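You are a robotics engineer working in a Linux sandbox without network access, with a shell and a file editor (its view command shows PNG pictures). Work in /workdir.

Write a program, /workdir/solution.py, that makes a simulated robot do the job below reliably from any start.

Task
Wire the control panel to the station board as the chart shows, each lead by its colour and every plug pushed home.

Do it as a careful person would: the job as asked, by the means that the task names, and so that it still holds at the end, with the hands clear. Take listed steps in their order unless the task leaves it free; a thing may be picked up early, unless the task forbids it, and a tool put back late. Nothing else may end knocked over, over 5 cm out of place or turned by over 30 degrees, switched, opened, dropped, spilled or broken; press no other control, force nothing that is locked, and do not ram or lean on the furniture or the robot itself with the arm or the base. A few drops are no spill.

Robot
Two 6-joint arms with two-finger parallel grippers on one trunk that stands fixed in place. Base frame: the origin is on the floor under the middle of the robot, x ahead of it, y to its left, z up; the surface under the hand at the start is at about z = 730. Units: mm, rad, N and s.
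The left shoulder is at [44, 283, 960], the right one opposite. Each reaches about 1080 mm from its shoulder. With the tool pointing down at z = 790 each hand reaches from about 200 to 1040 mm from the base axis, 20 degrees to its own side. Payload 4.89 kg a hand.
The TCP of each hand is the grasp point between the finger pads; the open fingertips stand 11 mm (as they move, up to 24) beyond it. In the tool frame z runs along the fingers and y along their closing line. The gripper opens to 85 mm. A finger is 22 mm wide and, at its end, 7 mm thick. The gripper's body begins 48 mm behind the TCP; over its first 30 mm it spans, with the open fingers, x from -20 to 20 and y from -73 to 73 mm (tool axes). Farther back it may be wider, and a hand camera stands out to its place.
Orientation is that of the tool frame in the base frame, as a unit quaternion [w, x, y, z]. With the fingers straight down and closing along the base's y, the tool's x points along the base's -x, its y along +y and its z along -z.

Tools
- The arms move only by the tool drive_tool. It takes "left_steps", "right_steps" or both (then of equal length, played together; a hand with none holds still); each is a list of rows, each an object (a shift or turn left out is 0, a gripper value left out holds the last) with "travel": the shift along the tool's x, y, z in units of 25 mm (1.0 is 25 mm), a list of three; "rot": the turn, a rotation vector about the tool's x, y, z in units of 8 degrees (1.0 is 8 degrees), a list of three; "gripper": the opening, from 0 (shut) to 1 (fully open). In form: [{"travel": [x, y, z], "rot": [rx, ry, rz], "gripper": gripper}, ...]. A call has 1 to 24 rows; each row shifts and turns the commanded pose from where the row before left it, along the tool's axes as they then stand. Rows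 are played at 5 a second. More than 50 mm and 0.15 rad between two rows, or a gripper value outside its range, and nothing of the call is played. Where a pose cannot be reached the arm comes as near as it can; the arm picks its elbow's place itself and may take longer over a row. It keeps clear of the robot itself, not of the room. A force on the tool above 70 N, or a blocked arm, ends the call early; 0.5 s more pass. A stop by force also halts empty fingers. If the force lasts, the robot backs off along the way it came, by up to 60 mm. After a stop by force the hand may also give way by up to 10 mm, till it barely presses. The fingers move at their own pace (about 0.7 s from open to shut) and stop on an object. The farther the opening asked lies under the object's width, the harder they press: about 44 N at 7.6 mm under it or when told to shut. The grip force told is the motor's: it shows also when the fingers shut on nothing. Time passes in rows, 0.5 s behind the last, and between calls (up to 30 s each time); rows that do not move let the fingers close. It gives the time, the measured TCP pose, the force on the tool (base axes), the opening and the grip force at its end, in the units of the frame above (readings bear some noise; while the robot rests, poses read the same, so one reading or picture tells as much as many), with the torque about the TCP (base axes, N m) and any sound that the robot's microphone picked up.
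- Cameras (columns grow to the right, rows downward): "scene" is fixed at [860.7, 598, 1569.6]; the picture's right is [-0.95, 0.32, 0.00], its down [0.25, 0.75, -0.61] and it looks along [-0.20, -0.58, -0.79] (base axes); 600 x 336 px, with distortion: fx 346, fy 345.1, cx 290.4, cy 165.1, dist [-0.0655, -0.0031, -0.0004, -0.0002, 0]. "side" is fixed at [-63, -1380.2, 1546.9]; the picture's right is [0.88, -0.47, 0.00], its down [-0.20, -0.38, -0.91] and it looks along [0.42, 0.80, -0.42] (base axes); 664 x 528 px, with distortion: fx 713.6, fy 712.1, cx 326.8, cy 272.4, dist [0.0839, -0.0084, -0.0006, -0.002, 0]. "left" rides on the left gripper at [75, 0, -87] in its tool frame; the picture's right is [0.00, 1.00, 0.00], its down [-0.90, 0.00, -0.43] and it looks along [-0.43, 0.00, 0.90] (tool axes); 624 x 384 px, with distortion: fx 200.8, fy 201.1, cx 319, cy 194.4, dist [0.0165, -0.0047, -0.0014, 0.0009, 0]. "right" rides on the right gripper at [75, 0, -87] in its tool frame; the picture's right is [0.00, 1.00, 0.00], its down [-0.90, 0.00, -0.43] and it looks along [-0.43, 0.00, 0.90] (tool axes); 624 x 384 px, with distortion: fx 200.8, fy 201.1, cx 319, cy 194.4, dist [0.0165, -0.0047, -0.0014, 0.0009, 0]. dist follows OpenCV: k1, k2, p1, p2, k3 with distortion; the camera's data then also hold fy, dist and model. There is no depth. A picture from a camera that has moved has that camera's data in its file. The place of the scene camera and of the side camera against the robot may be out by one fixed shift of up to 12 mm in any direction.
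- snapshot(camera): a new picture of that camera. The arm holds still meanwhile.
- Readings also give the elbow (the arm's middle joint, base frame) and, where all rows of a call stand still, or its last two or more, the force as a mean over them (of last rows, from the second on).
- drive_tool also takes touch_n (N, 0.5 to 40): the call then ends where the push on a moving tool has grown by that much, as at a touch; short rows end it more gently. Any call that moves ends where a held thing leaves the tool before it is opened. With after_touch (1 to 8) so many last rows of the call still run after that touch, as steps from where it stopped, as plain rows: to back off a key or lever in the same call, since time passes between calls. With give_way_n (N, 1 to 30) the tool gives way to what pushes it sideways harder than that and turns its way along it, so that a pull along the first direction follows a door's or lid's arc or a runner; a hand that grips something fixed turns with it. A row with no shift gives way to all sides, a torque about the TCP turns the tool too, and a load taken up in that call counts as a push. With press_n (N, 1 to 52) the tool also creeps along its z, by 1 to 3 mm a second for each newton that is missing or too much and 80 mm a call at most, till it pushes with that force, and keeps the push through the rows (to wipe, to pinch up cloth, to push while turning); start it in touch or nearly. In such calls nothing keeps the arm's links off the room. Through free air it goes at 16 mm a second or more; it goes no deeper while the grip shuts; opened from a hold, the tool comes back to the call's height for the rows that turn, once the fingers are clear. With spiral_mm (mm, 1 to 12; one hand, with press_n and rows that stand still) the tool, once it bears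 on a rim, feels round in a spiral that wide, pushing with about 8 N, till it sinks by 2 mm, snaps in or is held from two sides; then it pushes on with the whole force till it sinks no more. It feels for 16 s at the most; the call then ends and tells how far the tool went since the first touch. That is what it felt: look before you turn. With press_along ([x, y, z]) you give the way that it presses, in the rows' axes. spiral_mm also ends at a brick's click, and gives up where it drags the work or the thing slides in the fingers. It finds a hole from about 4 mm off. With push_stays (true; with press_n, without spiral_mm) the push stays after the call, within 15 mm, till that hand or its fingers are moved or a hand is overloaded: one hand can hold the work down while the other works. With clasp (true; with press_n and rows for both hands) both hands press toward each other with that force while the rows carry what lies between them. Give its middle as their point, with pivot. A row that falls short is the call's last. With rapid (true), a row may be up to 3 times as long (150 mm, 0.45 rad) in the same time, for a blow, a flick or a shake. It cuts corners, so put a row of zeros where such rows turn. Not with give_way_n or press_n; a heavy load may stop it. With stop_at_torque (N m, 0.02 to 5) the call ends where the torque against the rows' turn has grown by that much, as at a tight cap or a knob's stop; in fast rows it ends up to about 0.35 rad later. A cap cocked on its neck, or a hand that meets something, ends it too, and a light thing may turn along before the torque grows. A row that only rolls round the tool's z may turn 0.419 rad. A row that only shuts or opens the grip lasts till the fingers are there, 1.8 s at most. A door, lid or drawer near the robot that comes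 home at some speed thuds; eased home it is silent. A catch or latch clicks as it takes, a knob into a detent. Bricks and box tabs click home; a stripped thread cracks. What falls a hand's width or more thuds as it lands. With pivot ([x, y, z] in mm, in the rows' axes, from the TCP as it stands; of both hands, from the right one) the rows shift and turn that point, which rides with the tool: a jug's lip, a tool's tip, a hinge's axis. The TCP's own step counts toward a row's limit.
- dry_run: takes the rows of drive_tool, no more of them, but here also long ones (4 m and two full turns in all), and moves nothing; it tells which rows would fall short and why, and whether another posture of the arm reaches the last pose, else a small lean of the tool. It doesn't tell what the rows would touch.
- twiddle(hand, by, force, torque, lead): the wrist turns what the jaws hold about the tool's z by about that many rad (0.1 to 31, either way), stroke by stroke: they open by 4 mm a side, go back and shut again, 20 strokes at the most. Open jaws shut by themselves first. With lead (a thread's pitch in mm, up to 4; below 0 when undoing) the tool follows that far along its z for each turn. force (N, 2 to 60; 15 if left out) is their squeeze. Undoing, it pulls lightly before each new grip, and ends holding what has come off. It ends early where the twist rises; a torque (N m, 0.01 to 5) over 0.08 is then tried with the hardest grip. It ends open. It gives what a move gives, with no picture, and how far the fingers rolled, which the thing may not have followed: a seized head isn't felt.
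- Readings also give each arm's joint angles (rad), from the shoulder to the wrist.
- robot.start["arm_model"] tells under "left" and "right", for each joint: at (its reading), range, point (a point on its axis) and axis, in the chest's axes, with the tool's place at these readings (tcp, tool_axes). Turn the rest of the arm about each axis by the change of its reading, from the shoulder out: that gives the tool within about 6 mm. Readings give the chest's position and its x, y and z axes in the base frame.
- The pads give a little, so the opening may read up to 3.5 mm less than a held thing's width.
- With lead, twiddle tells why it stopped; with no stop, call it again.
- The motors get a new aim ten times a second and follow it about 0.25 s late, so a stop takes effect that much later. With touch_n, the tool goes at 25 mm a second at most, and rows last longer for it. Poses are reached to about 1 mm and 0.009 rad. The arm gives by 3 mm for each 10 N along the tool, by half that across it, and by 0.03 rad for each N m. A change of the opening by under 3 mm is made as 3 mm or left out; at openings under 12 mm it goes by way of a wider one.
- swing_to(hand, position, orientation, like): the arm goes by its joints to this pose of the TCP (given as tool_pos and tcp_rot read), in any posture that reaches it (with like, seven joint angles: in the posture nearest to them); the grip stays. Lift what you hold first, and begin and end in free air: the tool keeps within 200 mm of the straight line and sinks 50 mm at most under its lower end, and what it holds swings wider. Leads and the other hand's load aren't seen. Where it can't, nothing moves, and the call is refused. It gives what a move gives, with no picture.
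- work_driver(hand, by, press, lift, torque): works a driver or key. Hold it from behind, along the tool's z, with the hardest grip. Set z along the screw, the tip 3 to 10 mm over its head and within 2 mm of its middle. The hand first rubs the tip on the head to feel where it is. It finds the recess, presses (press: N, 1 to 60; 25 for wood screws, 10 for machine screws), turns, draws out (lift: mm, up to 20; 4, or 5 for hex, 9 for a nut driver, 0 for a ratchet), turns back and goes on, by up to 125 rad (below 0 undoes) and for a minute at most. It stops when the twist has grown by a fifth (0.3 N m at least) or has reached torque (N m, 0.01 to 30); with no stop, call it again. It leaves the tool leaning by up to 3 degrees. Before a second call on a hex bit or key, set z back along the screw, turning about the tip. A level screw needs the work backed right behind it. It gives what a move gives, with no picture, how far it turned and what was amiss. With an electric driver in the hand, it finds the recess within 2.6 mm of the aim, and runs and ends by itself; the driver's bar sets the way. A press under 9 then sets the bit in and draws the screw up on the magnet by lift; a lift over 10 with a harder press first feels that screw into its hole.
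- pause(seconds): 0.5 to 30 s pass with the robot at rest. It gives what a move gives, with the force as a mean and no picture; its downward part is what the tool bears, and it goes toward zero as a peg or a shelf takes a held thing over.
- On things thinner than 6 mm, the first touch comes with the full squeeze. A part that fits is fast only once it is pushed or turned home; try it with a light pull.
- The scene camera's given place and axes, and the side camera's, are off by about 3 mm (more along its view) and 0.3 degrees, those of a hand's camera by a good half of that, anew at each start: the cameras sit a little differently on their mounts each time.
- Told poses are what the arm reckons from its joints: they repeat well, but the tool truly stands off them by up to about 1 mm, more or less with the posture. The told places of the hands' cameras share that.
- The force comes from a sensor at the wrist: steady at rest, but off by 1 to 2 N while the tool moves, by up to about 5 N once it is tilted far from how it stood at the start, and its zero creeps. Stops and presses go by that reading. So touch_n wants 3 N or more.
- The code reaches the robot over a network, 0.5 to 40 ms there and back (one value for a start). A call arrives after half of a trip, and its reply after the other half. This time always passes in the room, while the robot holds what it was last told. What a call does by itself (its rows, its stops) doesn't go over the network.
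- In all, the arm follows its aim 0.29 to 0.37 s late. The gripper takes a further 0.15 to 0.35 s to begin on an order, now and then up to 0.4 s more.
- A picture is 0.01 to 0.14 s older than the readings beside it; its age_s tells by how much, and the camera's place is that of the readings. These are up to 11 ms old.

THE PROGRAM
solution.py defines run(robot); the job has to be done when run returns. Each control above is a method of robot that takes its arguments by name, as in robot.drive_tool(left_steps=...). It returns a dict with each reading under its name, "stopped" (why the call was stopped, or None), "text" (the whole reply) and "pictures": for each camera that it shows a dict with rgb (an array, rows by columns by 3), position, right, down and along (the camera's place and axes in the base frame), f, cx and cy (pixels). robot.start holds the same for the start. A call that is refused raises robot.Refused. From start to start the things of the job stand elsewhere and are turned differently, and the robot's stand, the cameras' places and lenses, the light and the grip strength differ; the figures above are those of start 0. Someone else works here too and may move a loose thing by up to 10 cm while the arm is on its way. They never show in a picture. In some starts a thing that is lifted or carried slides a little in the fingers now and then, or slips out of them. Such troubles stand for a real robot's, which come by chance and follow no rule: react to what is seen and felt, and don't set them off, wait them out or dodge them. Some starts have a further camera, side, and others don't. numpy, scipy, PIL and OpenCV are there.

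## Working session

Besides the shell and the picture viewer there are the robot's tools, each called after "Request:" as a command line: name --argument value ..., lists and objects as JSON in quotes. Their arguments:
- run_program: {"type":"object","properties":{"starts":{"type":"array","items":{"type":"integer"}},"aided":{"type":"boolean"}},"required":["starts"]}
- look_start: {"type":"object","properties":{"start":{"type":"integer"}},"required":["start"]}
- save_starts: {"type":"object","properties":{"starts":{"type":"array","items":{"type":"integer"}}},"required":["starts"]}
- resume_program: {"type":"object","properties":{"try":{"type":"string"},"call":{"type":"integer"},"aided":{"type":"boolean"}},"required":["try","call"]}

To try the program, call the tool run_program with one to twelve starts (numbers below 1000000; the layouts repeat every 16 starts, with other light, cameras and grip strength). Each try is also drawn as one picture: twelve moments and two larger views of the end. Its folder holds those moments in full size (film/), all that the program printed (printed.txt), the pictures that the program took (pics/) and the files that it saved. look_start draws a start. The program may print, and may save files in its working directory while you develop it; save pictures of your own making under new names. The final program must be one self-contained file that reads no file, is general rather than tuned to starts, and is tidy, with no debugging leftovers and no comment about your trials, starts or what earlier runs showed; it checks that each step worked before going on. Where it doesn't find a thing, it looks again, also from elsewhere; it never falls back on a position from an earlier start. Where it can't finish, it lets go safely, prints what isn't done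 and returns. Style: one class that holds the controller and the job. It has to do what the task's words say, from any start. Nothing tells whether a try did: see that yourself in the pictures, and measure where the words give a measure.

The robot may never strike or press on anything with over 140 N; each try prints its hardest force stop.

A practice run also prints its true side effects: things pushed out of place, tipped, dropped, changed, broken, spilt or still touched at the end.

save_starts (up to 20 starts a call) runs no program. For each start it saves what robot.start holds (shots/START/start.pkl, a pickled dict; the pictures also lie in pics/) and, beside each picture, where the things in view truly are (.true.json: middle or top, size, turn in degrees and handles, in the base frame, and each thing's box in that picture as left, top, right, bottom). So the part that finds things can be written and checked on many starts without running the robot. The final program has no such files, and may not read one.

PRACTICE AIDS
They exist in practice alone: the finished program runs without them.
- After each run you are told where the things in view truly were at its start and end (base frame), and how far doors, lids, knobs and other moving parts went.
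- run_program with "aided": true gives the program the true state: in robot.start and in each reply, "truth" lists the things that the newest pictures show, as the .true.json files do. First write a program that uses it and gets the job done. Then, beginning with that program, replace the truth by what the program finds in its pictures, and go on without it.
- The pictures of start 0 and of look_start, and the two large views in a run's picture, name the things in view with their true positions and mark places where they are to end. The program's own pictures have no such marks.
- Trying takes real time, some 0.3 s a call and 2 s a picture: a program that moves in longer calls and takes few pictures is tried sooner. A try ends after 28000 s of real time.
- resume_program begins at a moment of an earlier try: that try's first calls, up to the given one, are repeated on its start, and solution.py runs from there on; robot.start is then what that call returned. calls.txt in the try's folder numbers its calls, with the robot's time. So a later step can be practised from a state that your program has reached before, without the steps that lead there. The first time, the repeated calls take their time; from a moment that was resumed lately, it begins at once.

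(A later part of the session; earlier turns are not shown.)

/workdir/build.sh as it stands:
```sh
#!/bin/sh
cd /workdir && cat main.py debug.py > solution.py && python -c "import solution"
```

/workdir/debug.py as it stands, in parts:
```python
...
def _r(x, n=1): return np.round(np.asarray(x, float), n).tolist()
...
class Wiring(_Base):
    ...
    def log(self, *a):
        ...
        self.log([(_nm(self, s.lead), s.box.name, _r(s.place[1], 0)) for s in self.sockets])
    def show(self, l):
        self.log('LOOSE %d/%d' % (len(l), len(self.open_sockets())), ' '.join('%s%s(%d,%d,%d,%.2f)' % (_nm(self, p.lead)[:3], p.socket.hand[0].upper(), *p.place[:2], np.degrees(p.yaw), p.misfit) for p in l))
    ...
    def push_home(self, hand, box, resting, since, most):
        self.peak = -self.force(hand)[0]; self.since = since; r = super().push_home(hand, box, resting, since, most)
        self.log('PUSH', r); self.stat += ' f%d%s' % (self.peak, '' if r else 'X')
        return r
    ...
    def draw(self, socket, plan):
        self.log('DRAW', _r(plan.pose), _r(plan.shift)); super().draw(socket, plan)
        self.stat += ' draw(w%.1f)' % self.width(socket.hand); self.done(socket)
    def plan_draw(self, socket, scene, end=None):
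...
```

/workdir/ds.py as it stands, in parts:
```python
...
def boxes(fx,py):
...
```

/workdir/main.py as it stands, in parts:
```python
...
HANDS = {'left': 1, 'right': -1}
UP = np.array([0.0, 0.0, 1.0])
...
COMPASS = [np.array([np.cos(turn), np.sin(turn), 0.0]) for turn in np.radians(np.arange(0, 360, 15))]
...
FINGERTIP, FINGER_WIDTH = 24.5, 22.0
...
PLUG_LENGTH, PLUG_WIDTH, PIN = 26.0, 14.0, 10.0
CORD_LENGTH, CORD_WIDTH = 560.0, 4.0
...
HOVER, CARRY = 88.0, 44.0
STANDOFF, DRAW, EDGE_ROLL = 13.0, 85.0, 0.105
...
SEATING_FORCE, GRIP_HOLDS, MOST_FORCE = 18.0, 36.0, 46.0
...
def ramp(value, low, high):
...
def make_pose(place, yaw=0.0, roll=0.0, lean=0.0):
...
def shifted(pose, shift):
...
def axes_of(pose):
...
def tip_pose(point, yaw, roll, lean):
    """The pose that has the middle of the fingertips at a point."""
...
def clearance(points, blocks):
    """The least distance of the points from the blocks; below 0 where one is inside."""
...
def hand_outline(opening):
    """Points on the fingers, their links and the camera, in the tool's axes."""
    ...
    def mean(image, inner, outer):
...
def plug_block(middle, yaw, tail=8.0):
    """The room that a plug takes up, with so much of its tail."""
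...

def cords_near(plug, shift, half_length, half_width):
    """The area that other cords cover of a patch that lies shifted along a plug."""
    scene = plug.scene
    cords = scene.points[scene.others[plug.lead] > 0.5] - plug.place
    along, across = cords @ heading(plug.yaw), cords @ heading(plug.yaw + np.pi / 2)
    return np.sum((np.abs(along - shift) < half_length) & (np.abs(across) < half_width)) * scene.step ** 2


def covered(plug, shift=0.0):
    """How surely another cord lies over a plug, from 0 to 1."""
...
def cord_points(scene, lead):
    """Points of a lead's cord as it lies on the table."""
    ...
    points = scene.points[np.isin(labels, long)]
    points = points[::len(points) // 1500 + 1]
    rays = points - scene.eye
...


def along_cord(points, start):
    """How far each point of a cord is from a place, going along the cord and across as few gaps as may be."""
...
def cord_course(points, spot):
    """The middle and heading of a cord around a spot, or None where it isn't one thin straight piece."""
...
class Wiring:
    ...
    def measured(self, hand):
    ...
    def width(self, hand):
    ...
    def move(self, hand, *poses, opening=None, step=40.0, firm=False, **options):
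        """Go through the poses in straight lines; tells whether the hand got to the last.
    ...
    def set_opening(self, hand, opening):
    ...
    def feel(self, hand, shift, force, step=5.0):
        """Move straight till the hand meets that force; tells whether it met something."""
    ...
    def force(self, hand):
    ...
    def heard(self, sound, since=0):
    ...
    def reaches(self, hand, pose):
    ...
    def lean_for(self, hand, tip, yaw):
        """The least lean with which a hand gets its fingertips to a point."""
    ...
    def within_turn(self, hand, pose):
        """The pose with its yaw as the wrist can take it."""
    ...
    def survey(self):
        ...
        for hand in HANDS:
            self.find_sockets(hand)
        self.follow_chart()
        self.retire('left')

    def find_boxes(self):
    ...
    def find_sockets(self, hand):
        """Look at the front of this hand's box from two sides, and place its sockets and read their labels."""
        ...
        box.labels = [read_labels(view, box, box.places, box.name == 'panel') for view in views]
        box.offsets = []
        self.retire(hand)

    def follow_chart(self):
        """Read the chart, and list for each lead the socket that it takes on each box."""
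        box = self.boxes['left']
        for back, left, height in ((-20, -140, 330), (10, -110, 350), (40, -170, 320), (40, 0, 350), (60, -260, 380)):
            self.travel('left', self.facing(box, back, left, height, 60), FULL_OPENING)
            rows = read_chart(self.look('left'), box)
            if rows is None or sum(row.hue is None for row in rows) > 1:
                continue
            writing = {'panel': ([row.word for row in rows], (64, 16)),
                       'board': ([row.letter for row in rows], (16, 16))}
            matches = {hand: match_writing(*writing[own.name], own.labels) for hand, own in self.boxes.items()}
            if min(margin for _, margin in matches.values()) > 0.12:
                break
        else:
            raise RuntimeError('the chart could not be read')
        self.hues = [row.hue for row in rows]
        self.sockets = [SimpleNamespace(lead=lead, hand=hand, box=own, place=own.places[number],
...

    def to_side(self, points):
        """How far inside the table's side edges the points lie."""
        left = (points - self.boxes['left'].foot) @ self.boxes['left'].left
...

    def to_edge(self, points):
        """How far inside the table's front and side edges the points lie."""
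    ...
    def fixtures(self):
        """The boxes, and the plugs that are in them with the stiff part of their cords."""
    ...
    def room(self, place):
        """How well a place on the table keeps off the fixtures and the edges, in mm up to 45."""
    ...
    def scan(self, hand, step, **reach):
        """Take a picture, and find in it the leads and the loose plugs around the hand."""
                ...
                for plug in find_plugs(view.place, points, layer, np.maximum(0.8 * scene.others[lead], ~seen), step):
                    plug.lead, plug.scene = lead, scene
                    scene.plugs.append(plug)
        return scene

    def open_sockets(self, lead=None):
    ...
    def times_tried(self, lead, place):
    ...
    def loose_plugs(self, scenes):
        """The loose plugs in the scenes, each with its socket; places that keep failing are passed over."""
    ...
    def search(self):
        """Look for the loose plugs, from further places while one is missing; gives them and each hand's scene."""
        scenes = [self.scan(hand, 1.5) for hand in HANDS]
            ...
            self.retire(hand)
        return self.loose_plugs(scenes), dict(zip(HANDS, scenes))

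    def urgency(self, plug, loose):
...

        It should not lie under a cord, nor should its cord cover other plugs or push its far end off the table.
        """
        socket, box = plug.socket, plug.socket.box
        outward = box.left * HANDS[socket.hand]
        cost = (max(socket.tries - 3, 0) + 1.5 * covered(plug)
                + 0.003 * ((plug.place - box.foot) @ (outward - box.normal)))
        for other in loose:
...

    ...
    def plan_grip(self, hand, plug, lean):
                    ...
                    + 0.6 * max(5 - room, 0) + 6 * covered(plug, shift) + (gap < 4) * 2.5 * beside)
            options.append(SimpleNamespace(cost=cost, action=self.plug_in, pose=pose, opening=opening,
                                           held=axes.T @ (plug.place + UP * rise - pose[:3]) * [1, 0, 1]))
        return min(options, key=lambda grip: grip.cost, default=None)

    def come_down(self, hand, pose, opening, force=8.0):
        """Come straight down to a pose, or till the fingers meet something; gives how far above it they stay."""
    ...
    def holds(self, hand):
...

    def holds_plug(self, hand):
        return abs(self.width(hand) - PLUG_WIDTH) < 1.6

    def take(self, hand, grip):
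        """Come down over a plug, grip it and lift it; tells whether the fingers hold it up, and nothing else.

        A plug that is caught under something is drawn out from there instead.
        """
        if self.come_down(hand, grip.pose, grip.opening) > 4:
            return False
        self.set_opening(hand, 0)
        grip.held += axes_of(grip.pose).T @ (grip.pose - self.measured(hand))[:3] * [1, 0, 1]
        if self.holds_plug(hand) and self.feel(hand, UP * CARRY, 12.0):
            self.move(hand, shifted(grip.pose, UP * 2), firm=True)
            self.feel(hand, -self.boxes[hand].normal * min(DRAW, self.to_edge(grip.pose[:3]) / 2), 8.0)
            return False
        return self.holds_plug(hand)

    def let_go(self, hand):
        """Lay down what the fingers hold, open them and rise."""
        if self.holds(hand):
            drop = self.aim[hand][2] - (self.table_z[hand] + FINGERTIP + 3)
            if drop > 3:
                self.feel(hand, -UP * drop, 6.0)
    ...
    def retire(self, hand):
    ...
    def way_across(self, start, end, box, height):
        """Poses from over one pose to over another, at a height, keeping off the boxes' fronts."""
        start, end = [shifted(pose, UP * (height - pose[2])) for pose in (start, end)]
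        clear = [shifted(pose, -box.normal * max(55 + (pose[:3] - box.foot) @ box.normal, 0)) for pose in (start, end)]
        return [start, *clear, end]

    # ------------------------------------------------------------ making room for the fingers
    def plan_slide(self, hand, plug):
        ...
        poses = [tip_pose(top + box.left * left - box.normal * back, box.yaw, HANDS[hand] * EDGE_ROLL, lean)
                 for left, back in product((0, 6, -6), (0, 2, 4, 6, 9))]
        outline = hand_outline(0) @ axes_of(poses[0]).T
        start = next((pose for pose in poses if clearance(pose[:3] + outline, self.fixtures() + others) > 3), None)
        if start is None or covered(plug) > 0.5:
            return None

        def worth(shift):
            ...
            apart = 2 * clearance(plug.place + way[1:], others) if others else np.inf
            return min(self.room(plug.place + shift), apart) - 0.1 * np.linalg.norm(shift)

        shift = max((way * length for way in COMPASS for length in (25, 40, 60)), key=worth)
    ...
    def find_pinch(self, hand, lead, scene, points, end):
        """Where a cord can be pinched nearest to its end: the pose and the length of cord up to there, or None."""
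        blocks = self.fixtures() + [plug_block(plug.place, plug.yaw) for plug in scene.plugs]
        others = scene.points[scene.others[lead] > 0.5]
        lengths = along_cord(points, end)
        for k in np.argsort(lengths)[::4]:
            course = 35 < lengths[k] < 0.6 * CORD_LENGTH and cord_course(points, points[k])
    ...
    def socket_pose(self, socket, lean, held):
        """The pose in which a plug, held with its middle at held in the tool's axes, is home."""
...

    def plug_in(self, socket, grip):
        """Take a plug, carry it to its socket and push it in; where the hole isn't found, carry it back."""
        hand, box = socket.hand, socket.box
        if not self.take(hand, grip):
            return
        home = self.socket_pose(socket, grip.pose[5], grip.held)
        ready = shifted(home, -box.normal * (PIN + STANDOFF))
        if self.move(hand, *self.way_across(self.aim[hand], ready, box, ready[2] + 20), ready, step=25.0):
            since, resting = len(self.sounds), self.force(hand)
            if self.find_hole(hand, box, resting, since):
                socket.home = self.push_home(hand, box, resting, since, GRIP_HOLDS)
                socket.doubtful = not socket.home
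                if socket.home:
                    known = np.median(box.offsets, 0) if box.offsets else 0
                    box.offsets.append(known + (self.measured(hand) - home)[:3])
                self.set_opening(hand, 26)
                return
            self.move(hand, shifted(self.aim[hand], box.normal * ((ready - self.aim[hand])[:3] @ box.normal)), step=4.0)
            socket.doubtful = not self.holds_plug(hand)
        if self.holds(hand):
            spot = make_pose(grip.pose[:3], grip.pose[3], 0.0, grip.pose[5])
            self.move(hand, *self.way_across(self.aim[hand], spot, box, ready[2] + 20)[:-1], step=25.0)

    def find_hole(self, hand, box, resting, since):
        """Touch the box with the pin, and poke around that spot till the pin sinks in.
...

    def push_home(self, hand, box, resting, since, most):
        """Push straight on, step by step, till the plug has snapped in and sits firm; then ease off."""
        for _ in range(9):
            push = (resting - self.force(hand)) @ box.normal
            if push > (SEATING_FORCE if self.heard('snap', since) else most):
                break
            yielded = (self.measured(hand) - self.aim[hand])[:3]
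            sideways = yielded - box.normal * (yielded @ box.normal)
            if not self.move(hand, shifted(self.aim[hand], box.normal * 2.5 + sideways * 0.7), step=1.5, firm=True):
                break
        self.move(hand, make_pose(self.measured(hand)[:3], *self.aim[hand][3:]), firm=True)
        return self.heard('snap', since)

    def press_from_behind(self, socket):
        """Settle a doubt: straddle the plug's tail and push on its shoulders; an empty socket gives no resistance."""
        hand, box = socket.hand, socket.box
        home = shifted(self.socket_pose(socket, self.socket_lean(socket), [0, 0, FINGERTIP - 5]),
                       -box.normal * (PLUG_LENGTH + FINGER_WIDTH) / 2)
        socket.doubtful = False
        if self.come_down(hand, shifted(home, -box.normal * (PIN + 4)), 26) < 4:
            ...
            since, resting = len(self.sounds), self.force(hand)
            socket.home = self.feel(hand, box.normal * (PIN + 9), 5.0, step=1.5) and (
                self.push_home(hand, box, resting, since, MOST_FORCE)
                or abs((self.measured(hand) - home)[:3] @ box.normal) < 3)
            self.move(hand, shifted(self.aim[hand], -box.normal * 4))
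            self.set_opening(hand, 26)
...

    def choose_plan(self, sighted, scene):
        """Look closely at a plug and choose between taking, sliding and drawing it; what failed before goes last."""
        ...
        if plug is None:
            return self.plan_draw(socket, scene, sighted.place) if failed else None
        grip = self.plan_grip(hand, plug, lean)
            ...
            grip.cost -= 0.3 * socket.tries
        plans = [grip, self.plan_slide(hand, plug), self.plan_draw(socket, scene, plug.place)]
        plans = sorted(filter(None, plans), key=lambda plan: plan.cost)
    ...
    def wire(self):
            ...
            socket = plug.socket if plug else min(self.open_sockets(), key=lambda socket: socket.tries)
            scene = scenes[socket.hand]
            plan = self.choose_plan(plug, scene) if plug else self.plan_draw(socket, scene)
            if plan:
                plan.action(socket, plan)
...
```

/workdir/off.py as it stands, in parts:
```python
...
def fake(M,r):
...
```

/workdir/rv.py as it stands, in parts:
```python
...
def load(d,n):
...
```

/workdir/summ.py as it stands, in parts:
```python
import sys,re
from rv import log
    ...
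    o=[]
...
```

View /workdir/v/a.png

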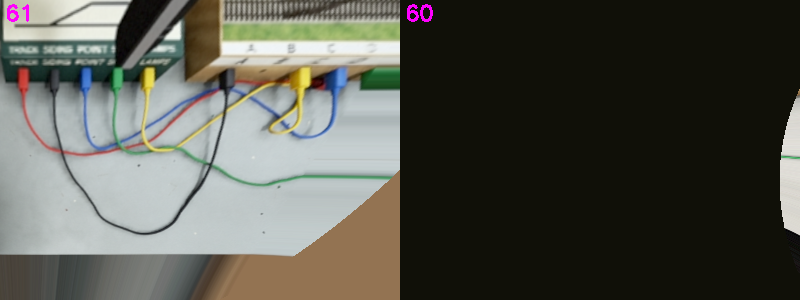

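```bash
cd /workdir && cp main.py main_v3.py && python - <<'EOF'
s=open('main.py').read()
def rep(a,b,n=1):
    global s
    assert s.count(a)==n,(a,s.count(a))
    s=s.replace(a,b)
# 1 touch the front
rep('''            self.find_sockets(hand)
        self.follow_chart()
''','''            self.find_sockets(hand)
            self.feel_front(hand)
        self.follow_chart()
''')
rep('''        box.offsets = []
        self.retire(hand)
''','''        box.offsets = []
        self.retire(hand)

    def feel_front(self, hand):
        """Touch the front of this hand's box between two sockets, to know its place as this arm reckons it."""
        box = self.boxes[hand]
        between = np.mean(box.places[1:3], 0)
        lean = max(self.lean_for(hand, between, box.yaw), np.radians(9))
        pose = tip_pose(between - box.normal * FINGER_WIDTH / 2 * np.cos(lean), box.yaw, 0.0, lean)
        if self.come_down(hand, shifted(pose, -box.normal * 12), 0) < 4:
            for _ in range(2):
                touched = self.feel(hand, box.normal * 22, 4.0, step=1.0)
                error = (self.measured(hand) - pose)[:3] @ box.normal
                self.move(hand, shifted(self.aim[hand], -box.normal * 6))
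                if touched and abs(error) < 8:
                    box.foot, box.places = box.foot + box.normal * error, box.places + box.normal * error
                    break
        self.retire(hand)
''')
# 2 rotate first
rep('''        """Poses from over one pose to over another, at a height, keeping off the boxes' fronts."""
''','''        """Poses from over one pose to over another, at a height, keeping off the boxes' fronts.

        The hand turns first, so that the cord's slack bows away from the boxes and throws no loop.
        """
''')
rep("        return [start, *clear, end]\n","        return [start, clear[0], make_pose(clear[0][:3], *end[3:]), clear[1], end]\n")
rep("*self.way_across(self.aim[hand], spot, box, ready[2] + 20)[:-1], step=25.0)","*self.way_across(spot, self.aim[hand], box, ready[2] + 20)[:0:-1], step=25.0)")
# 3 urgency
rep('''        It should not lie under a cord, nor should its cord cover other plugs or push its far end off the table.
''','''        One that lies close to a box comes first, while it can still be got at. Otherwise it should not lie under
        a cord, nor should its cord cover other plugs or push its far end off the table.
''')
rep('''        cost = (max(socket.tries - 3, 0) + 1.5 * covered(plug)
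''','''        cost = (max(socket.tries - 3, 0) + 1.2 * self.times_tried(plug.lead, plug.place) + 1.5 * covered(plug)
                - 3 * ramp(clearance(plug.place, self.boxes.values()), 42, 34)
''')
# 4 widths
rep('''    def holds_plug(self, hand):
        return abs(self.width(hand) - PLUG_WIDTH) < 1.6
''','''    def holds_plug(self, hand):
        return PLUG_WIDTH - 1.6 < self.width(hand) < PLUG_WIDTH * np.sqrt(2)
''')
rep('''            options.append(SimpleNamespace(cost=cost, action=self.plug_in, pose=pose, opening=opening,
''','''            options.append(SimpleNamespace(cost=cost, action=self.plug_in, pose=pose, opening=opening, beside=beside,
''')
a=s.index('    def take(self, hand, grip):'); b=s.index('    def let_go(self, hand):')
s=s[:a]+'''    def take(self, hand, grip):
        """Come down over a plug, grip it and lift it; tells whether the fingers hold it up, and nothing else.

        A grip that is too wide has caught a cord if one lies beside the plug; if not, the plug stands on an edge.
        A plug that is caught under something is drawn out from there.
        """
        if self.come_down(hand, grip.pose, grip.opening) > 4:
            return False
        self.set_opening(hand, 0)
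        excess, away = self.width(hand) - PLUG_WIDTH, -self.boxes[hand].normal
        if not self.holds_plug(hand) or (grip.beside > 0.5 and excess > 0.65):
            return False
        grip.held += axes_of(grip.pose).T @ ((grip.pose - self.measured(hand))[:3] + UP * excess / 2) * [1, 0, 1]
        if self.feel(hand, UP * CARRY + away * 10, 12.0):
            self.move(hand, shifted(grip.pose, UP * 2), firm=True)
            self.feel(hand, away * min(DRAW, self.to_edge(grip.pose[:3]) / 2), 8.0)
            return False
        return self.holds_plug(hand)

'''+s[b:]
# 5 wander
a=s.index('    def plug_in(self, socket, grip):'); b=s.index('    def find_hole(self')
s=s[:a]+'''    def plug_in(self, socket, grip):
        """Take a plug, carry it to its socket and push it in; where the pin doesn't enter, carry it back."""
        hand, box = socket.hand, socket.box
        if not self.take(hand, grip):
            return
        home = self.socket_pose(socket, grip.pose[5], grip.held)
        ready = shifted(home, -box.normal * (PIN + STANDOFF))
        if self.move(hand, *self.way_across(self.aim[hand], ready, box, ready[2] + 20), ready, step=25.0):
            since, resting = len(self.sounds), self.force(hand)
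            if self.find_hole(hand, box, resting, since) and self.push_home(hand, box, resting, since, GRIP_HOLDS):
                socket.home = self.heard('snap', since)
                socket.doubtful = not socket.home
                if socket.home:
                    known = np.median(box.offsets, 0) if box.offsets else 0
                    box.offsets.append(known + (self.measured(hand) - home)[:3])
                self.set_opening(hand, self.width(hand) + 12)
                return
            self.move(hand, shifted(self.aim[hand], box.normal * ((ready - self.aim[hand])[:3] @ box.normal)), step=4.0)
            socket.doubtful = not self.holds_plug(hand)
        if self.holds(hand):
            spot = make_pose(grip.pose[:3], grip.pose[3], 0.0, grip.pose[5])
            self.move(hand, *self.way_across(spot, self.aim[hand], box, ready[2] + 20)[:0:-1], step=25.0)

'''+s[b:]
a=s.index('    def push_home(self'); b=s.index('    def press_from_behind(self')
s=s[:a]+'''    def push_home(self, hand, box, resting, since, most):
        """Push straight on, step by step, till the plug has snapped in and sits firm; then ease off.

        Tells whether the pin is in the hole; if it isn't, the plug tips over and leads the hand astray.
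        """
        entry, guided = self.measured(hand), True
        for _ in range(9):
            snapped = self.heard('snap', since)
            guided = snapped or np.linalg.norm(np.cross((self.measured(hand) - entry)[:3], box.normal)) < 2.5
            if not guided or (resting - self.force(hand)) @ box.normal > (SEATING_FORCE if snapped else most):
                break
            yielded = (self.measured(hand) - self.aim[hand])[:3]
            sideways = yielded - box.normal * (yielded @ box.normal)
            if not self.move(hand, shifted(self.aim[hand], box.normal * 2.5 + sideways * 0.7), step=1.5, firm=True):
                break
        self.move(hand, make_pose(self.measured(hand)[:3], *self.aim[hand][3:]), firm=True)
        return guided

'''+s[b:]
rep('''            socket.home = self.feel(hand, box.normal * (PIN + 9), 5.0, step=1.5) and (
                self.push_home(hand, box, resting, since, MOST_FORCE)
                or abs((self.measured(hand) - home)[:3] @ box.normal) < 3)
''','''            socket.home = (self.feel(hand, box.normal * (PIN + 9), 5.0, step=1.5)
                           and self.push_home(hand, box, resting, since, MOST_FORCE)
                           and (self.heard('snap', since) or abs((self.measured(hand) - home)[:3] @ box.normal) < 3))
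''')
# 6 slide
rep("product((0, 6, -6), (0, 2, 4, 6, 9))]","product((0, 6, -6), (0, 2, 4, 6, 9, 12))]")
rep('''self.fixtures() + others) > 3), None)
        if start is None or covered(plug) > 0.5:
            return None
''','''self.fixtures() + others) > 3.5), None)
        if start is None or covered(plug) > 0.5:
            return None
        cords = other_cords(plug.scene, plug.lead)
''')
rep('''            return min(self.room(plug.place + shift), apart) - 0.1 * np.linalg.norm(shift)
''','''            free = cdist(plug.place + way, cords).min(initial=20)
            return min(self.room(plug.place + shift), apart) + 0.6 * free - 0.1 * np.linalg.norm(shift)
''')
rep('''def cords_near(plug, shift, half_length, half_width):
    """The area that other cords cover of a patch that lies shifted along a plug."""
    scene = plug.scene
    cords = scene.points[scene.others[plug.lead] > 0.5] - plug.place
''','''def other_cords(scene, lead):
    """The points of a scene that show a lead other than this one."""
    return scene.points[scene.others[lead] > 0.5]


def cords_near(plug, shift, half_length, half_width):
    """The area that other cords cover of a patch that lies shifted along a plug."""
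    cords = other_cords(plug.scene, plug.lead) - plug.place
''')
rep("(np.abs(across) < half_width)) * scene.step ** 2","(np.abs(across) < half_width)) * plug.scene.step ** 2")
rep("        others = scene.points[scene.others[lead] > 0.5]\n        lengths = along_cord(points, end)\n","        others, lengths = other_cords(scene, lead), along_cord(points, end)\n")
# 7 no plug at the very face
rep('''                    plug.lead, plug.scene = lead, scene
                    scene.plugs.append(plug)
''','''                    plug.lead, plug.scene = lead, scene
                    if clearance(plug.place, self.boxes.values()) > 3:
                        scene.plugs.append(plug)
''')
open('main.py','w').write(s)
EOF
sed -n '/def find_pinch/,/# ----.* plugging in/p' main.py
```

```text
    def find_pinch(self, hand, lead, scene, points, end):
        """Where a cord can be pinched nearest to its end: the pose and the length of cord up to there, or None."""
        blocks = self.fixtures() + [plug_block(plug.place, plug.yaw) for plug in scene.plugs]
        others, lengths = other_cords(scene, lead), along_cord(points, end)
        for k in np.argsort(lengths)[::4]:
            course = 35 < lengths[k] < 0.6 * CORD_LENGTH and cord_course(points, points[k])
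            if not course:
                continue
            spot, way = course
            if self.times_tried(lead, spot) or np.any(np.linalg.norm(others - spot, axis=1) < 18):
                continue
            for yaw in (way, way + np.pi):
                pose = self.within_turn(hand, make_pose(spot + UP * (FINGERTIP - CORD_WIDTH / 2), yaw))
                if self.reaches(hand, pose) and clearance(pose[:3] + hand_outline(24) @ axes_of(pose).T, blocks) > 5:
                    return pose, lengths[k]
        return None

    def plan_draw(self, socket, scene, end=None):
        """Where to pinch a cord, and where to take it so that its loose end comes into the open; or None.

        Without a place for that end, the last that shows of the cord is taken for it.
        """
        mate = next(other for other in self.sockets if other.lead == socket.lead and other is not socket)
        points = cord_points(scene, socket.lead)
        if len(points) < 20:
            return None
        if end is None:
            end = points[np.argmax(along_cord(points, mate.place))]
        pinch = self.find_pinch(socket.hand, socket.lead, scene, points, end)
        if pinch is None:
            return None
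        pose, length = pinch

        def worth(way):
            goal = end + way * (length + DRAW)
            slack = (CORD_LENGTH - 60 - length - np.linalg.norm(goal - mate.place)) * mate.home
            return (self.room(end + way * DRAW) + 2 * min(self.room(goal) - 35, slack, 0)
                    - 0.1 * np.linalg.norm(goal - pose[:3]))

        goal = end + max(COMPASS, key=worth) * (length + DRAW)
        plan = SimpleNamespace(cost=2.4, action=self.draw, pose=pose, shift=(goal - pose[:3]) * [1, 1, 0])
        return plan if self.room(goal) > 20 else None

    def draw(self, socket, plan):
        hand = socket.hand
        self.tried.append((socket.lead, plan.pose[:3]))
        if 1 < self.come_down(hand, shifted(plan.pose, -UP * 4), 24, 4.0) < 7:
            self.set_opening(hand, 0)
            if self.holds(hand) and self.width(hand) < 1.6 * CORD_WIDTH and not self.feel(hand, UP * 20, 8.0):
                self.feel(hand, plan.shift, 5.0)

    # ------------------------------------------------------------ plugging in
```

```bash
cd /workdir && python - <<'EOF'
s=open('main.py').read()
def rep(a,b,n=1):
    global s
    assert s.count(a)==n,(a,s.count(a))
    s=s.replace(a,b)
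a=s.index('    def find_pinch(self'); b=s.index('    # ------------------------------------------------------------ plugging in')
s=s[:a]+'''    def find_pinches(self, lead, scenes, points, end):
        """Where a cord can be pinched, from its end on: the hand, its pose and the length of cord up to there."""
        blocks = self.fixtures() + [plug_block(plug.place, plug.yaw) for scene in scenes for plug in scene.plugs]
        others, lengths = np.vstack([other_cords(scene, lead) for scene in scenes]), along_cord(points, end)
        for k in np.argsort(lengths)[::4]:
            course = lengths[k] > 35 and cord_course(points, points[k])
            if not course:
                continue
            spot, way = course
            if self.times_tried(lead, spot) or np.any(np.linalg.norm(others - spot, axis=1) < 18):
                continue
            hand = 'left' if self.half_of(spot) == HANDS['left'] else 'right'
            for yaw in (way, way + np.pi):
                pose = self.within_turn(hand, make_pose(spot + UP * (FINGERTIP - CORD_WIDTH / 2), yaw))
                if self.reaches(hand, pose) and clearance(pose[:3] + hand_outline(24) @ axes_of(pose).T, blocks) > 5:
                    yield hand, pose, lengths[k]

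    def plan_draw(self, socket, scenes, end=None):
        """Where to pinch a cord, and where to take it so that its loose end comes into the open; or None.

        Without a place for that end, the last that shows of the cord is taken for it.
        """
        mate = next(other for other in self.sockets if other.lead == socket.lead and other is not socket)
        halves = [(side, cord_points(scene, socket.lead)) for side, scene in zip(HANDS.values(), scenes)]
        points = np.vstack([points[self.half_of(points) == side] for side, points in halves])
        if len(points) < 20:
            return None
        if end is None:
            end = points[np.argmax(along_cord(points, mate.place))]
        for hand, pose, length in self.find_pinches(socket.lead, scenes, points, end):
            def worth(way):
                goal = end + way * (length + DRAW)
                slack = (CORD_LENGTH - 60 - length - np.linalg.norm(goal - mate.place)) * mate.home
                return (self.room(end + way * DRAW) + 2 * min(self.room(goal) - 35, slack, 0)
                        - 0.1 * np.linalg.norm(goal - pose[:3]))

            goal = end + max(COMPASS, key=worth) * (length + DRAW)
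            if self.room(goal) > 20:
                return SimpleNamespace(cost=1.8 + length / 100, action=self.draw, hand=hand, pose=pose,
                                       shift=(goal - pose[:3]) * [1, 1, 0])
        return None

    def draw(self, socket, plan):
        hand = plan.hand
        self.tried.append((socket.lead, plan.pose[:3]))
        if hand != socket.hand:
            self.retire(socket.hand)
        if 1 < self.come_down(hand, shifted(plan.pose, -UP * 4), 24, 4.0) < 7:
            self.set_opening(hand, 0)
            if self.holds(hand) and self.width(hand) < 1.6 * CORD_WIDTH and not self.feel(hand, UP * 20, 8.0):
                self.feel(hand, plan.shift, 5.0)
        self.retire(hand)

'''+s[b:]
rep('''    def to_side(self, points):
''','''    def half_of(self, points):
        """Whether the points lie on the table's left half (1) or on its right half (-1)."""
        left = (points - self.boxes['left'].foot) @ self.boxes['left'].left
        return np.sign(left - (self.edges.left + self.edges.right) / 2)

    def to_side(self, points):
''')
rep('''gives them and each hand's scene."""''','''gives them and the hands' scenes."""''')
rep("        return self.loose_plugs(scenes), dict(zip(HANDS, scenes))\n","        return self.loose_plugs(scenes), scenes[:len(HANDS)]\n")
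rep("def choose_plan(self, sighted, scene):","def choose_plan(self, sighted, scenes):")
rep("self.plan_draw(socket, scene, sighted.place)","self.plan_draw(socket, scenes, sighted.place)")
rep("self.plan_draw(socket, scene, plug.place)","self.plan_draw(socket, scenes, plug.place)")
rep('''            scene = scenes[socket.hand]
            plan = self.choose_plan(plug, scene) if plug else self.plan_draw(socket, scene)
''','''            plan = self.choose_plan(plug, scenes) if plug else self.plan_draw(socket, scenes)
''')
rep("points = points[::len(points) // 1500 + 1]","points = points[::len(points) // 900 + 1]")
open('main.py','w').write(s)
d=open('debug.py').read()
d=d.replace("self.stat += ' draw(w%.1f)' % self.width(socket.hand)","self.stat += ' draw'")
d=d.replace("self.log('PUSH', r); self.stat += ' f%d%s' % (self.peak, '' if r else 'X')","self.log('PUSH', r); self.stat += ' f%d%s' % (self.peak, '' if self.heard('snap', since) else 'X' if r else 'ASTRAY')")
d=d.replace("    def show(self, l):","    def feel_front(self, hand):\n        x = self.boxes[hand].foot[0]; super().feel_front(hand); self.log('FRONT', _r(x), _r(self.boxes[hand].foot[0]))\n    def show(self, l):")
open('debug.py','w').write(d)
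EOF
awk 'length>120{print FILENAME":"FNR": "$0}' main.py; ./build.sh
python - <<'EOF'
import main as M, off, numpy as np, time
from rv import load
d='runs/022_start96'
rs=[load(d,61),load(d,62)]
sc=[off.scan(M,r) for r in rs]; w=off.fake(M,rs[1])
s=[s for s in w.sockets if not s.home][0]
for end in (None,np.array([749.,-200,737])):
    t=time.time(); p=w.plan_draw(s,sc,end); print(p and (p.hand,p.cost,p.pose.round(1),p.shift.round()),time.time()-t)
EOF
```

```text
('left', np.float64(4.826339282358291), array([672.6,  58.5, 754.4,   2.3,   0. ,   0. ]), array([-18., 100.,  -0.])) 0.1581556797027588
('left', np.float64(4.684560375223617), array([672.6,  58.5, 754.4,   2.3,   0. ,   0. ]), array([-20., 102.,  -0.])) 0.0706033706665039
```

Request:
run_program --starts '[112,119,121,122,123,125]'

```text
start 112: the program ran to its end; ended at 544 s after 300 calls; force stops 1, the hardest at 70 N; side effects: none; picture: runs/023_start112/film.png
truly, at the start (base frame, mm): red lead middle [698.0, 92.0, 733.0]; red plug middle [653.0, 388.0, 737.0], turned -60.0 degrees; red plug middle [728.0, -202.0, 737.0], turned -24.0 degrees; black lead middle [518.0, -40.0, 733.0]; black plug middle [500.0, 260.0, 737.0], turned -33.0 degrees; black plug middle [533.0, -341.0, 737.0], turned -124.0 degrees; blue lead middle [702.0, 12.0, 733.0]; blue plug middle [693.0, 310.0, 737.0], turned -85.0 degrees; blue plug middle [713.0, -287.0, 737.0], turned -78.0 degrees; green lead middle [629.0, -73.0, 733.0]; green plug middle [670.0, 224.0, 737.0], turned -33.0 degrees; green plug middle [602.0, -372.0, 737.0], turned -88.0 degrees; yellow lead middle [657.0, 16.0, 733.0]; yellow plug middle [622.0, 311.0, 737.0], turned -27.0 degrees; yellow plug middle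 [651.0, -285.0, 737.0], turned 169.0 degrees
truly, at the end (base frame, mm): red lead middle [626.0, 98.0, 741.0]; red plug middle [742.0, 294.0, 760.0], turned -30.0 degrees; red plug middle [742.0, -70.0, 760.0], turned 93.0 degrees; black lead middle [595.0, 116.0, 742.0]; black plug middle [742.0, 247.0, 759.0], turned -9.0 degrees; black plug middle [742.0, -15.0, 760.0], turned 150.0 degrees; blue lead middle [648.0, 22.0, 744.0]; blue plug middle [742.0, 200.0, 760.0], turned -15.0 degrees; blue plug middle [742.0, -180.0, 760.0], turned -131.0 degrees; green lead middle [620.0, -26.0, 741.0]; green plug middle [742.0, 153.0, 759.0], turned -38.0 degrees; green plug middle [742.0, -235.0, 760.0], turned -171.0 degrees; yellow lead middle [618.0, 35.0, 743.0]; yellow plug middle [742.0, 106.0, 760.0], turned 61.0 degrees; yellow plug middle [742.0, -125.0, 760.0], turned -156.0 degrees
home 10 tries 13 t 543.8 sounds []

start 119: the program ran to its end; ended at 649 s after 350 calls; force stops 0; side effects: none; picture: runs/023_start119/film.png
truly, at the start (base frame, mm): red lead middle [610.0, 223.0, 733.0]; red plug middle [596.0, 524.0, 737.0], turned -58.0 degrees; red plug middle [622.0, -78.0, 737.0], turned -53.0 degrees; black lead middle [498.0, 161.0, 733.0]; black plug middle [500.0, 462.0, 737.0], turned -36.0 degrees; black plug middle [493.0, -140.0, 737.0], turned -128.0 degrees; blue lead middle [685.0, 184.0, 734.0]; blue plug middle [706.0, 484.0, 737.0], turned 143.0 degrees; blue plug middle [683.0, -113.0, 737.0], turned -160.0 degrees; green lead middle [555.0, 135.0, 733.0]; green plug middle [554.0, 436.0, 737.0], turned -36.0 degrees; green plug middle [554.0, -166.0, 737.0], turned -127.0 degrees; yellow lead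 middle [695.0, 125.0, 733.0]; yellow plug middle [660.0, 422.0, 737.0], turned -132.0 degrees; yellow plug middle [736.0, -172.0, 737.0], turned -146.0 degrees
truly, at the end (base frame, mm): red lead middle [617.0, 239.0, 741.0]; red plug middle [742.0, 444.0, 760.0], turned 15.0 degrees; red plug middle [742.0, 80.0, 760.0], turned -84.0 degrees; black lead middle [594.0, 275.0, 743.0]; black plug middle [742.0, 397.0, 759.0], turned 10.0 degrees; black plug middle [742.0, 135.0, 760.0], turned -84.0 degrees; blue lead middle [617.0, 164.0, 740.0]; blue plug middle [742.0, 350.0, 760.0], turned 59.0 degrees; blue plug middle [742.0, -30.0, 760.0], turned 118.0 degrees; green lead middle [616.0, 114.0, 743.0]; green plug middle [742.0, 303.0, 760.0], turned 46.0 degrees; green plug middle [742.0, -85.0, 760.0], turned 136.0 degrees; yellow lead middle [636.0, 155.0, 749.0]; yellow plug middle [742.0, 256.0, 760.0], turned 1.0 degrees; yellow plug middle [742.0, 26.0, 761.0], turned -20.0 degrees
home 10 tries 14 t 649.1 sounds []

start 121: the program ran to its end; ended at 735 s after 437 calls; force stops 0; side effects: none; picture: runs/023_start121/film.png
truly, at the start (base frame, mm): red lead middle [664.0, 89.0, 733.0]; red plug middle [664.0, 390.0, 737.0], turned -61.0 degrees; red plug middle [662.0, -212.0, 737.0], turned -56.0 degrees; black lead middle [554.0, 23.0, 733.0]; black plug middle [550.0, 325.0, 737.0], turned -35.0 degrees; black plug middle [556.0, -278.0, 737.0], turned -127.0 degrees; blue lead middle [735.0, 51.0, 734.0]; blue plug middle [728.0, 350.0, 737.0], turned -160.0 degrees; blue plug middle [750.0, -248.0, 737.0], turned -149.0 degrees; green lead middle [622.0, 178.0, 733.0]; green plug middle [651.0, 478.0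, 737.0], turned -42.0 degrees; green plug middle [591.0, -121.0, 737.0], turned -133.0 degrees; yellow lead middle [752.0, 193.0, 733.0]; yellow plug middle [741.0, 493.0, 737.0], turned -177.0 degrees; yellow plug middle [794.0, -103.0, 737.0], turned -155.0 degrees
truly, at the end (base frame, mm): red lead middle [675.0, 180.0, 741.0]; red plug middle [792.0, 394.0, 760.0], turned -7.0 degrees; red plug middle [792.0, 30.0, 760.0], turned 160.0 degrees; black lead middle [565.0, 94.0, 665.0]; black plug middle [493.0, 92.0, 418.0], turned -26.0 degrees; black plug middle [792.0, 86.0, 760.0], turned 74.0 degrees; blue lead middle [666.0, 115.0, 741.0]; blue plug middle [792.0, 300.0, 760.0], turned 18.0 degrees; blue plug middle [792.0, -80.0, 760.0], turned -177.0 degrees; green lead middle [666.0, 62.0, 744.0]; green plug middle [792.0, 253.0, 760.0], turned -27.0 degrees; green plug middle [792.0, -135.0, 760.0], turned -175.0 degrees; yellow lead middle [649.0, 123.0, 741.0]; yellow plug middle [792.0, 206.0, 760.0], turned 16.0 degrees; yellow plug middle [792.0, -25.0, 760.0], turned -147.0 degrees
Not done: the black lead is not home in the panel
home 9 tries 20 t 735.5 sounds ['thud, thud']

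start 122: the program ran to its end; ended at 452 s after 247 calls; force stops 0; side effects: none; picture: runs/023_start122/film.png
truly, at the start (base frame, mm): red lead middle [667.0, 55.0, 733.0]; red plug middle [668.0, 356.0, 737.0], turned -61.0 degrees; red plug middle [664.0, -247.0, 737.0], turned -56.0 degrees; black lead middle [548.0, 70.0, 733.0]; black plug middle [541.0, 371.0, 737.0], turned -35.0 degrees; black plug middle [552.0, -231.0, 737.0], turned -126.0 degrees; blue lead middle [684.0, -16.0, 733.0]; blue plug middle [680.0, 285.0, 737.0], turned -131.0 degrees; blue plug middle [685.0, -317.0, 737.0], turned -91.0 degrees; green lead middle [711.0, 124.0, 733.0]; green plug middle [706.0, 426.0, 737.0], turned -35.0 degrees; green plug middle [714.0, -177.0, 737.0], turned -127.0 degrees; yellow lead middle [740.0, -20.0, 733.0]; yellow plug middle [762.0, 281.0, 737.0], turned -41.0 degrees; yellow plug middle [716.0, -320.0, 737.0], turned -117.0 degrees
truly, at the end (base frame, mm): red lead middle [680.0, 122.0, 742.0]; red plug middle [792.0, 344.0, 760.0], turned -68.0 degrees; red plug middle [792.0, -20.0, 760.0], turned -92.0 degrees; black lead middle [644.0, 172.0, 741.0]; black plug middle [792.0, 297.0, 760.0], turned -14.0 degrees; black plug middle [792.0, 35.0, 759.0], turned 179.0 degrees; blue lead middle [667.0, 64.0, 741.0]; blue plug middle [792.0, 250.0, 760.0], turned 29.0 degrees; blue plug middle [792.0, -130.0, 760.0], turned 157.0 degrees; green lead middle [676.0, 22.0, 743.0]; green plug middle [792.0, 203.0, 760.0], turned 30.0 degrees; green plug middle [792.0, -185.0, 760.0], turned -171.0 degrees; yellow lead middle [642.0, 58.0, 743.0]; yellow plug middle [792.0, 156.0, 759.0], turned 76.0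 degrees; yellow plug middle [792.0, -75.0, 759.0], turned -179.0 degrees
home 10 tries 10 t 451.6 sounds []

start 123: the program ran to its end; ended at 619 s after 341 calls; force stops 1, the hardest at 96 N; side effects: none; picture: runs/023_start123/film.png
truly, at the start (base frame, mm): red lead middle [643.0, -14.0, 737.0]; red plug middle [739.0, 268.0, 737.0], turned 159.0 degrees; red plug middle [609.0, -311.0, 737.0], turned -5.0 degrees; black lead middle [562.0, 142.0, 733.0]; black plug middle [609.0, 440.0, 737.0], turned -45.0 degrees; black plug middle [512.0, -155.0, 737.0], turned -136.0 degrees; blue lead middle [706.0, 119.0, 733.0]; blue plug middle [690.0, 420.0, 737.0], turned 152.0 degrees; blue plug middle [729.0, -180.0, 737.0], turned 159.0 degrees; green lead middle [655.0, 166.0, 733.0]; green plug middle [643.0, 466.0, 737.0], turned -42.0 degrees; green plug middle [668.0, -134.0, 737.0], turned -112.0 degrees; yellow lead middle [629.0, 59.0, 733.0]; yellow plug middle [675.0, 356.0, 737.0], turned -106.0 degrees; yellow plug middle [599.0, -241.0, 737.0], turned -5.0 degrees
truly, at the end (base frame, mm): red lead middle [622.0, 134.0, 744.0]; red plug middle [742.0, 344.0, 760.0], turned 90.0 degrees; red plug middle [742.0, -20.0, 760.0], turned 90.0 degrees; black lead middle [594.0, 166.0, 742.0]; black plug middle [742.0, 297.0, 760.0], turned 23.0 degrees; black plug middle [742.0, 35.0, 760.0], turned -14.0 degrees; blue lead middle [707.0, 12.0, 745.0]; blue plug middle [742.0, 250.0, 760.0], turned 48.0 degrees; blue plug middle [742.0, -131.0, 760.0], turned -55.0 degrees; green lead middle [617.0, 12.0, 740.0]; green plug middle [742.0, 203.0, 760.0], turned 9.0 degrees; green plug middle [739.0, -186.0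, 760.0], turned -121.0 degrees; yellow lead middle [655.0, 125.0, 748.0]; yellow plug middle [741.0, 157.0, 759.0], turned -73.0 degrees; yellow plug middle [741.0, -75.0, 760.0], turned 113.0 degrees
home 10 tries 16 t 618.6 sounds []

start 125: the program ran to its end; ended at 467 s after 263 calls; force stops 0; side effects: none; picture: runs/023_start125/film.png
truly, at the start (base frame, mm): red lead middle [694.0, 214.0, 733.0]; red plug middle [704.0, 516.0, 737.0], turned -52.0 degrees; red plug middle [682.0, -87.0, 737.0], turned -64.0 degrees; black lead middle [594.0, 179.0, 733.0]; black plug middle [621.0, 479.0, 737.0], turned -41.0 degrees; black plug middle [566.0, -121.0, 737.0], turned 157.0 degrees; blue lead middle [757.0, 113.0, 733.0]; blue plug middle [753.0, 414.0, 737.0], turned -131.0 degrees; blue plug middle [758.0, -189.0, 737.0], turned -91.0 degrees; green lead middle [629.0, 30.0, 733.0]; green plug middle [590.0, 328.0, 737.0], turned -82.0 degrees; green plug middle [658.0, -267.0, 737.0], turned -73.0 degrees; yellow lead middle [656.0, 58.0, 733.0]; yellow plug middle [689.0, 357.0, 737.0], turned -20.0 degrees; yellow plug middle [598.0, -237.0, 737.0], turned 165.0 degrees
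truly, at the end (base frame, mm): red lead middle [663.0, 204.0, 741.0]; red plug middle [792.0, 394.0, 760.0], turned 29.0 degrees; red plug middle [792.0, 30.0, 760.0], turned -166.0 degrees; black lead middle [644.0, 219.0, 743.0]; black plug middle [792.0, 347.0, 760.0], turned -40.0 degrees; black plug middle [792.0, 85.0, 760.0], turned -136.0 degrees; blue lead middle [674.0, 100.0, 740.0]; blue plug middle [792.0, 300.0, 759.0], turned 51.0 degrees; blue plug middle [792.0, -80.0, 760.0], turned 96.0 degrees; green lead middle [666.0, 63.0, 743.0]; green plug middle [792.0, 253.0, 760.0], turned -142.0 degrees; green plug middle [792.0, -135.0, 760.0], turned 132.0 degrees; yellow lead middle [659.0, 141.0, 741.0]; yellow plug middle [792.0, 206.0, 760.0], turned 56.0 degrees; yellow plug middle [792.0, -25.0, 760.0], turned -169.0 degrees
home 10 tries 11 t 467.1 sounds []
```

```bash
cd /workdir; python summ.py runs/023_*; grep -h FRONT runs/023_*/log.txt | cut -c12- | awk '{printf "%s>%s ",$(NF-1),$NF}'; echo; grep -H "passed its limit" runs/023_*/log.txt | cut -c1-140
```

```text
112 @86!redB nogrip slide(-38,10)|yelB f17|yelP f13|blaB f17|bluP f13|bluB c0.5 f9|@287<search 3 5/5>|blaP f23|@324<search 3 4/4>|@337<FORCESTOP>|@337!redB c5.0 slide(-42,-42)|redP f16|redB c0.5 p2 f13|greB f11|@472!greP c0.5 p1X|@515!greP c0.4 p2 f38X|@537<press green panel True  f8>
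119 @90!yelB nogrip slide(-57,15)|bluP c0.4 f15|bluB f9|yelB f20|yelP p4 f12|redP f20|@339!redB p5 f37X|@359<press red board False >|@410!redB p8 f37X|@430<press red board False >|@442!redB slide(-28,28)|@451<search 3 5/5>|redB c0.9 f18|greB f8|greP c0.1 f16|blaP p3 f15|blaB f8
121 @87!yelB nogrip slide(-57,15)|yelP f20|yelB c0.5 f15|bluB f19|bluP f19|redB f9|redP p2 f17|greP f8|greB f7|blaB f14|@437<search 6 0/1>|@467!blaP blind draw|@482<search 6 0/1>|@499!blaP blind draw|@514<search 6 0/1>|@540!blaP blind draw|@555<search 6 0/1>|@575!blaP blind draw|@590<search 6 0/1>|@610!blaP blind draw|@625<search 6 0/1>|@643!blaP blind draw|@658<search 6 0/1>|@689!blaP blind draw|@704<search 6 0/1>|@704!blaP blind|@719<search 6 0/1>|@719!blaP blind|@734<search 6 0/1>|@734!blaP blind
122 greP f10|greB c0.5 f12|yelB c1.0 f13|yelP c1.5 f17|bluB p3 f12|bluP c0.5 f20|redB f19|redP f19|blaP f9|blaB f10
123 @85!redP nogrip slide(-51,-30)|@104!bluB c5.0 slide(-40,0)|yelP c0.5 f12|yelB c0.5 f16|greP c0.5 f15|redB f9|@281!redP nogrip draw|bluP f9|@341!redP c2.9|@366<FORCESTOP>|@369!redP c0.0|bluB c0.1 f22|@416<search 3 4/4>|@450!greB c0.5 f42X|@467<press green board False >|greB f19|redP c1.7 p3 f18|blaP f17|blaB f13
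125 bluP c0.4 p3 f17|@116!blaB noplan|yelB f17|yelP c0.5 f9|redP f11|redB c0.5 p6 f9|bluB c0.4 f9|greB f18|greP c0.5 f20|blaP f12|blaB f13
753.8>756.6 753.9>756.1 756.2>756.4 757.4>756.6 802.5>806.4 805.0>806.1 806.8>806.4 805.2>806.2 755.4>755.9 758.7>756.3 809.2>806.1 805.3>806.3 
runs/023_start112/log.txt: 337.1 c186    r 22 ['press_n'] [669.0, -237.2, 768.7] [0.0, -6.0, 0.0] F [-2.7, -1.4, 7.2] w 5.5 ['stopped in row
runs/023_start123/log.txt: 366.5 c200    l 16 [] [692.9, 294.1, 793.8] [-2.0, -3.0, -0.0] F [1.4, -19.3, -3.3] w 14.0 ['stopped in row 14 (l
```

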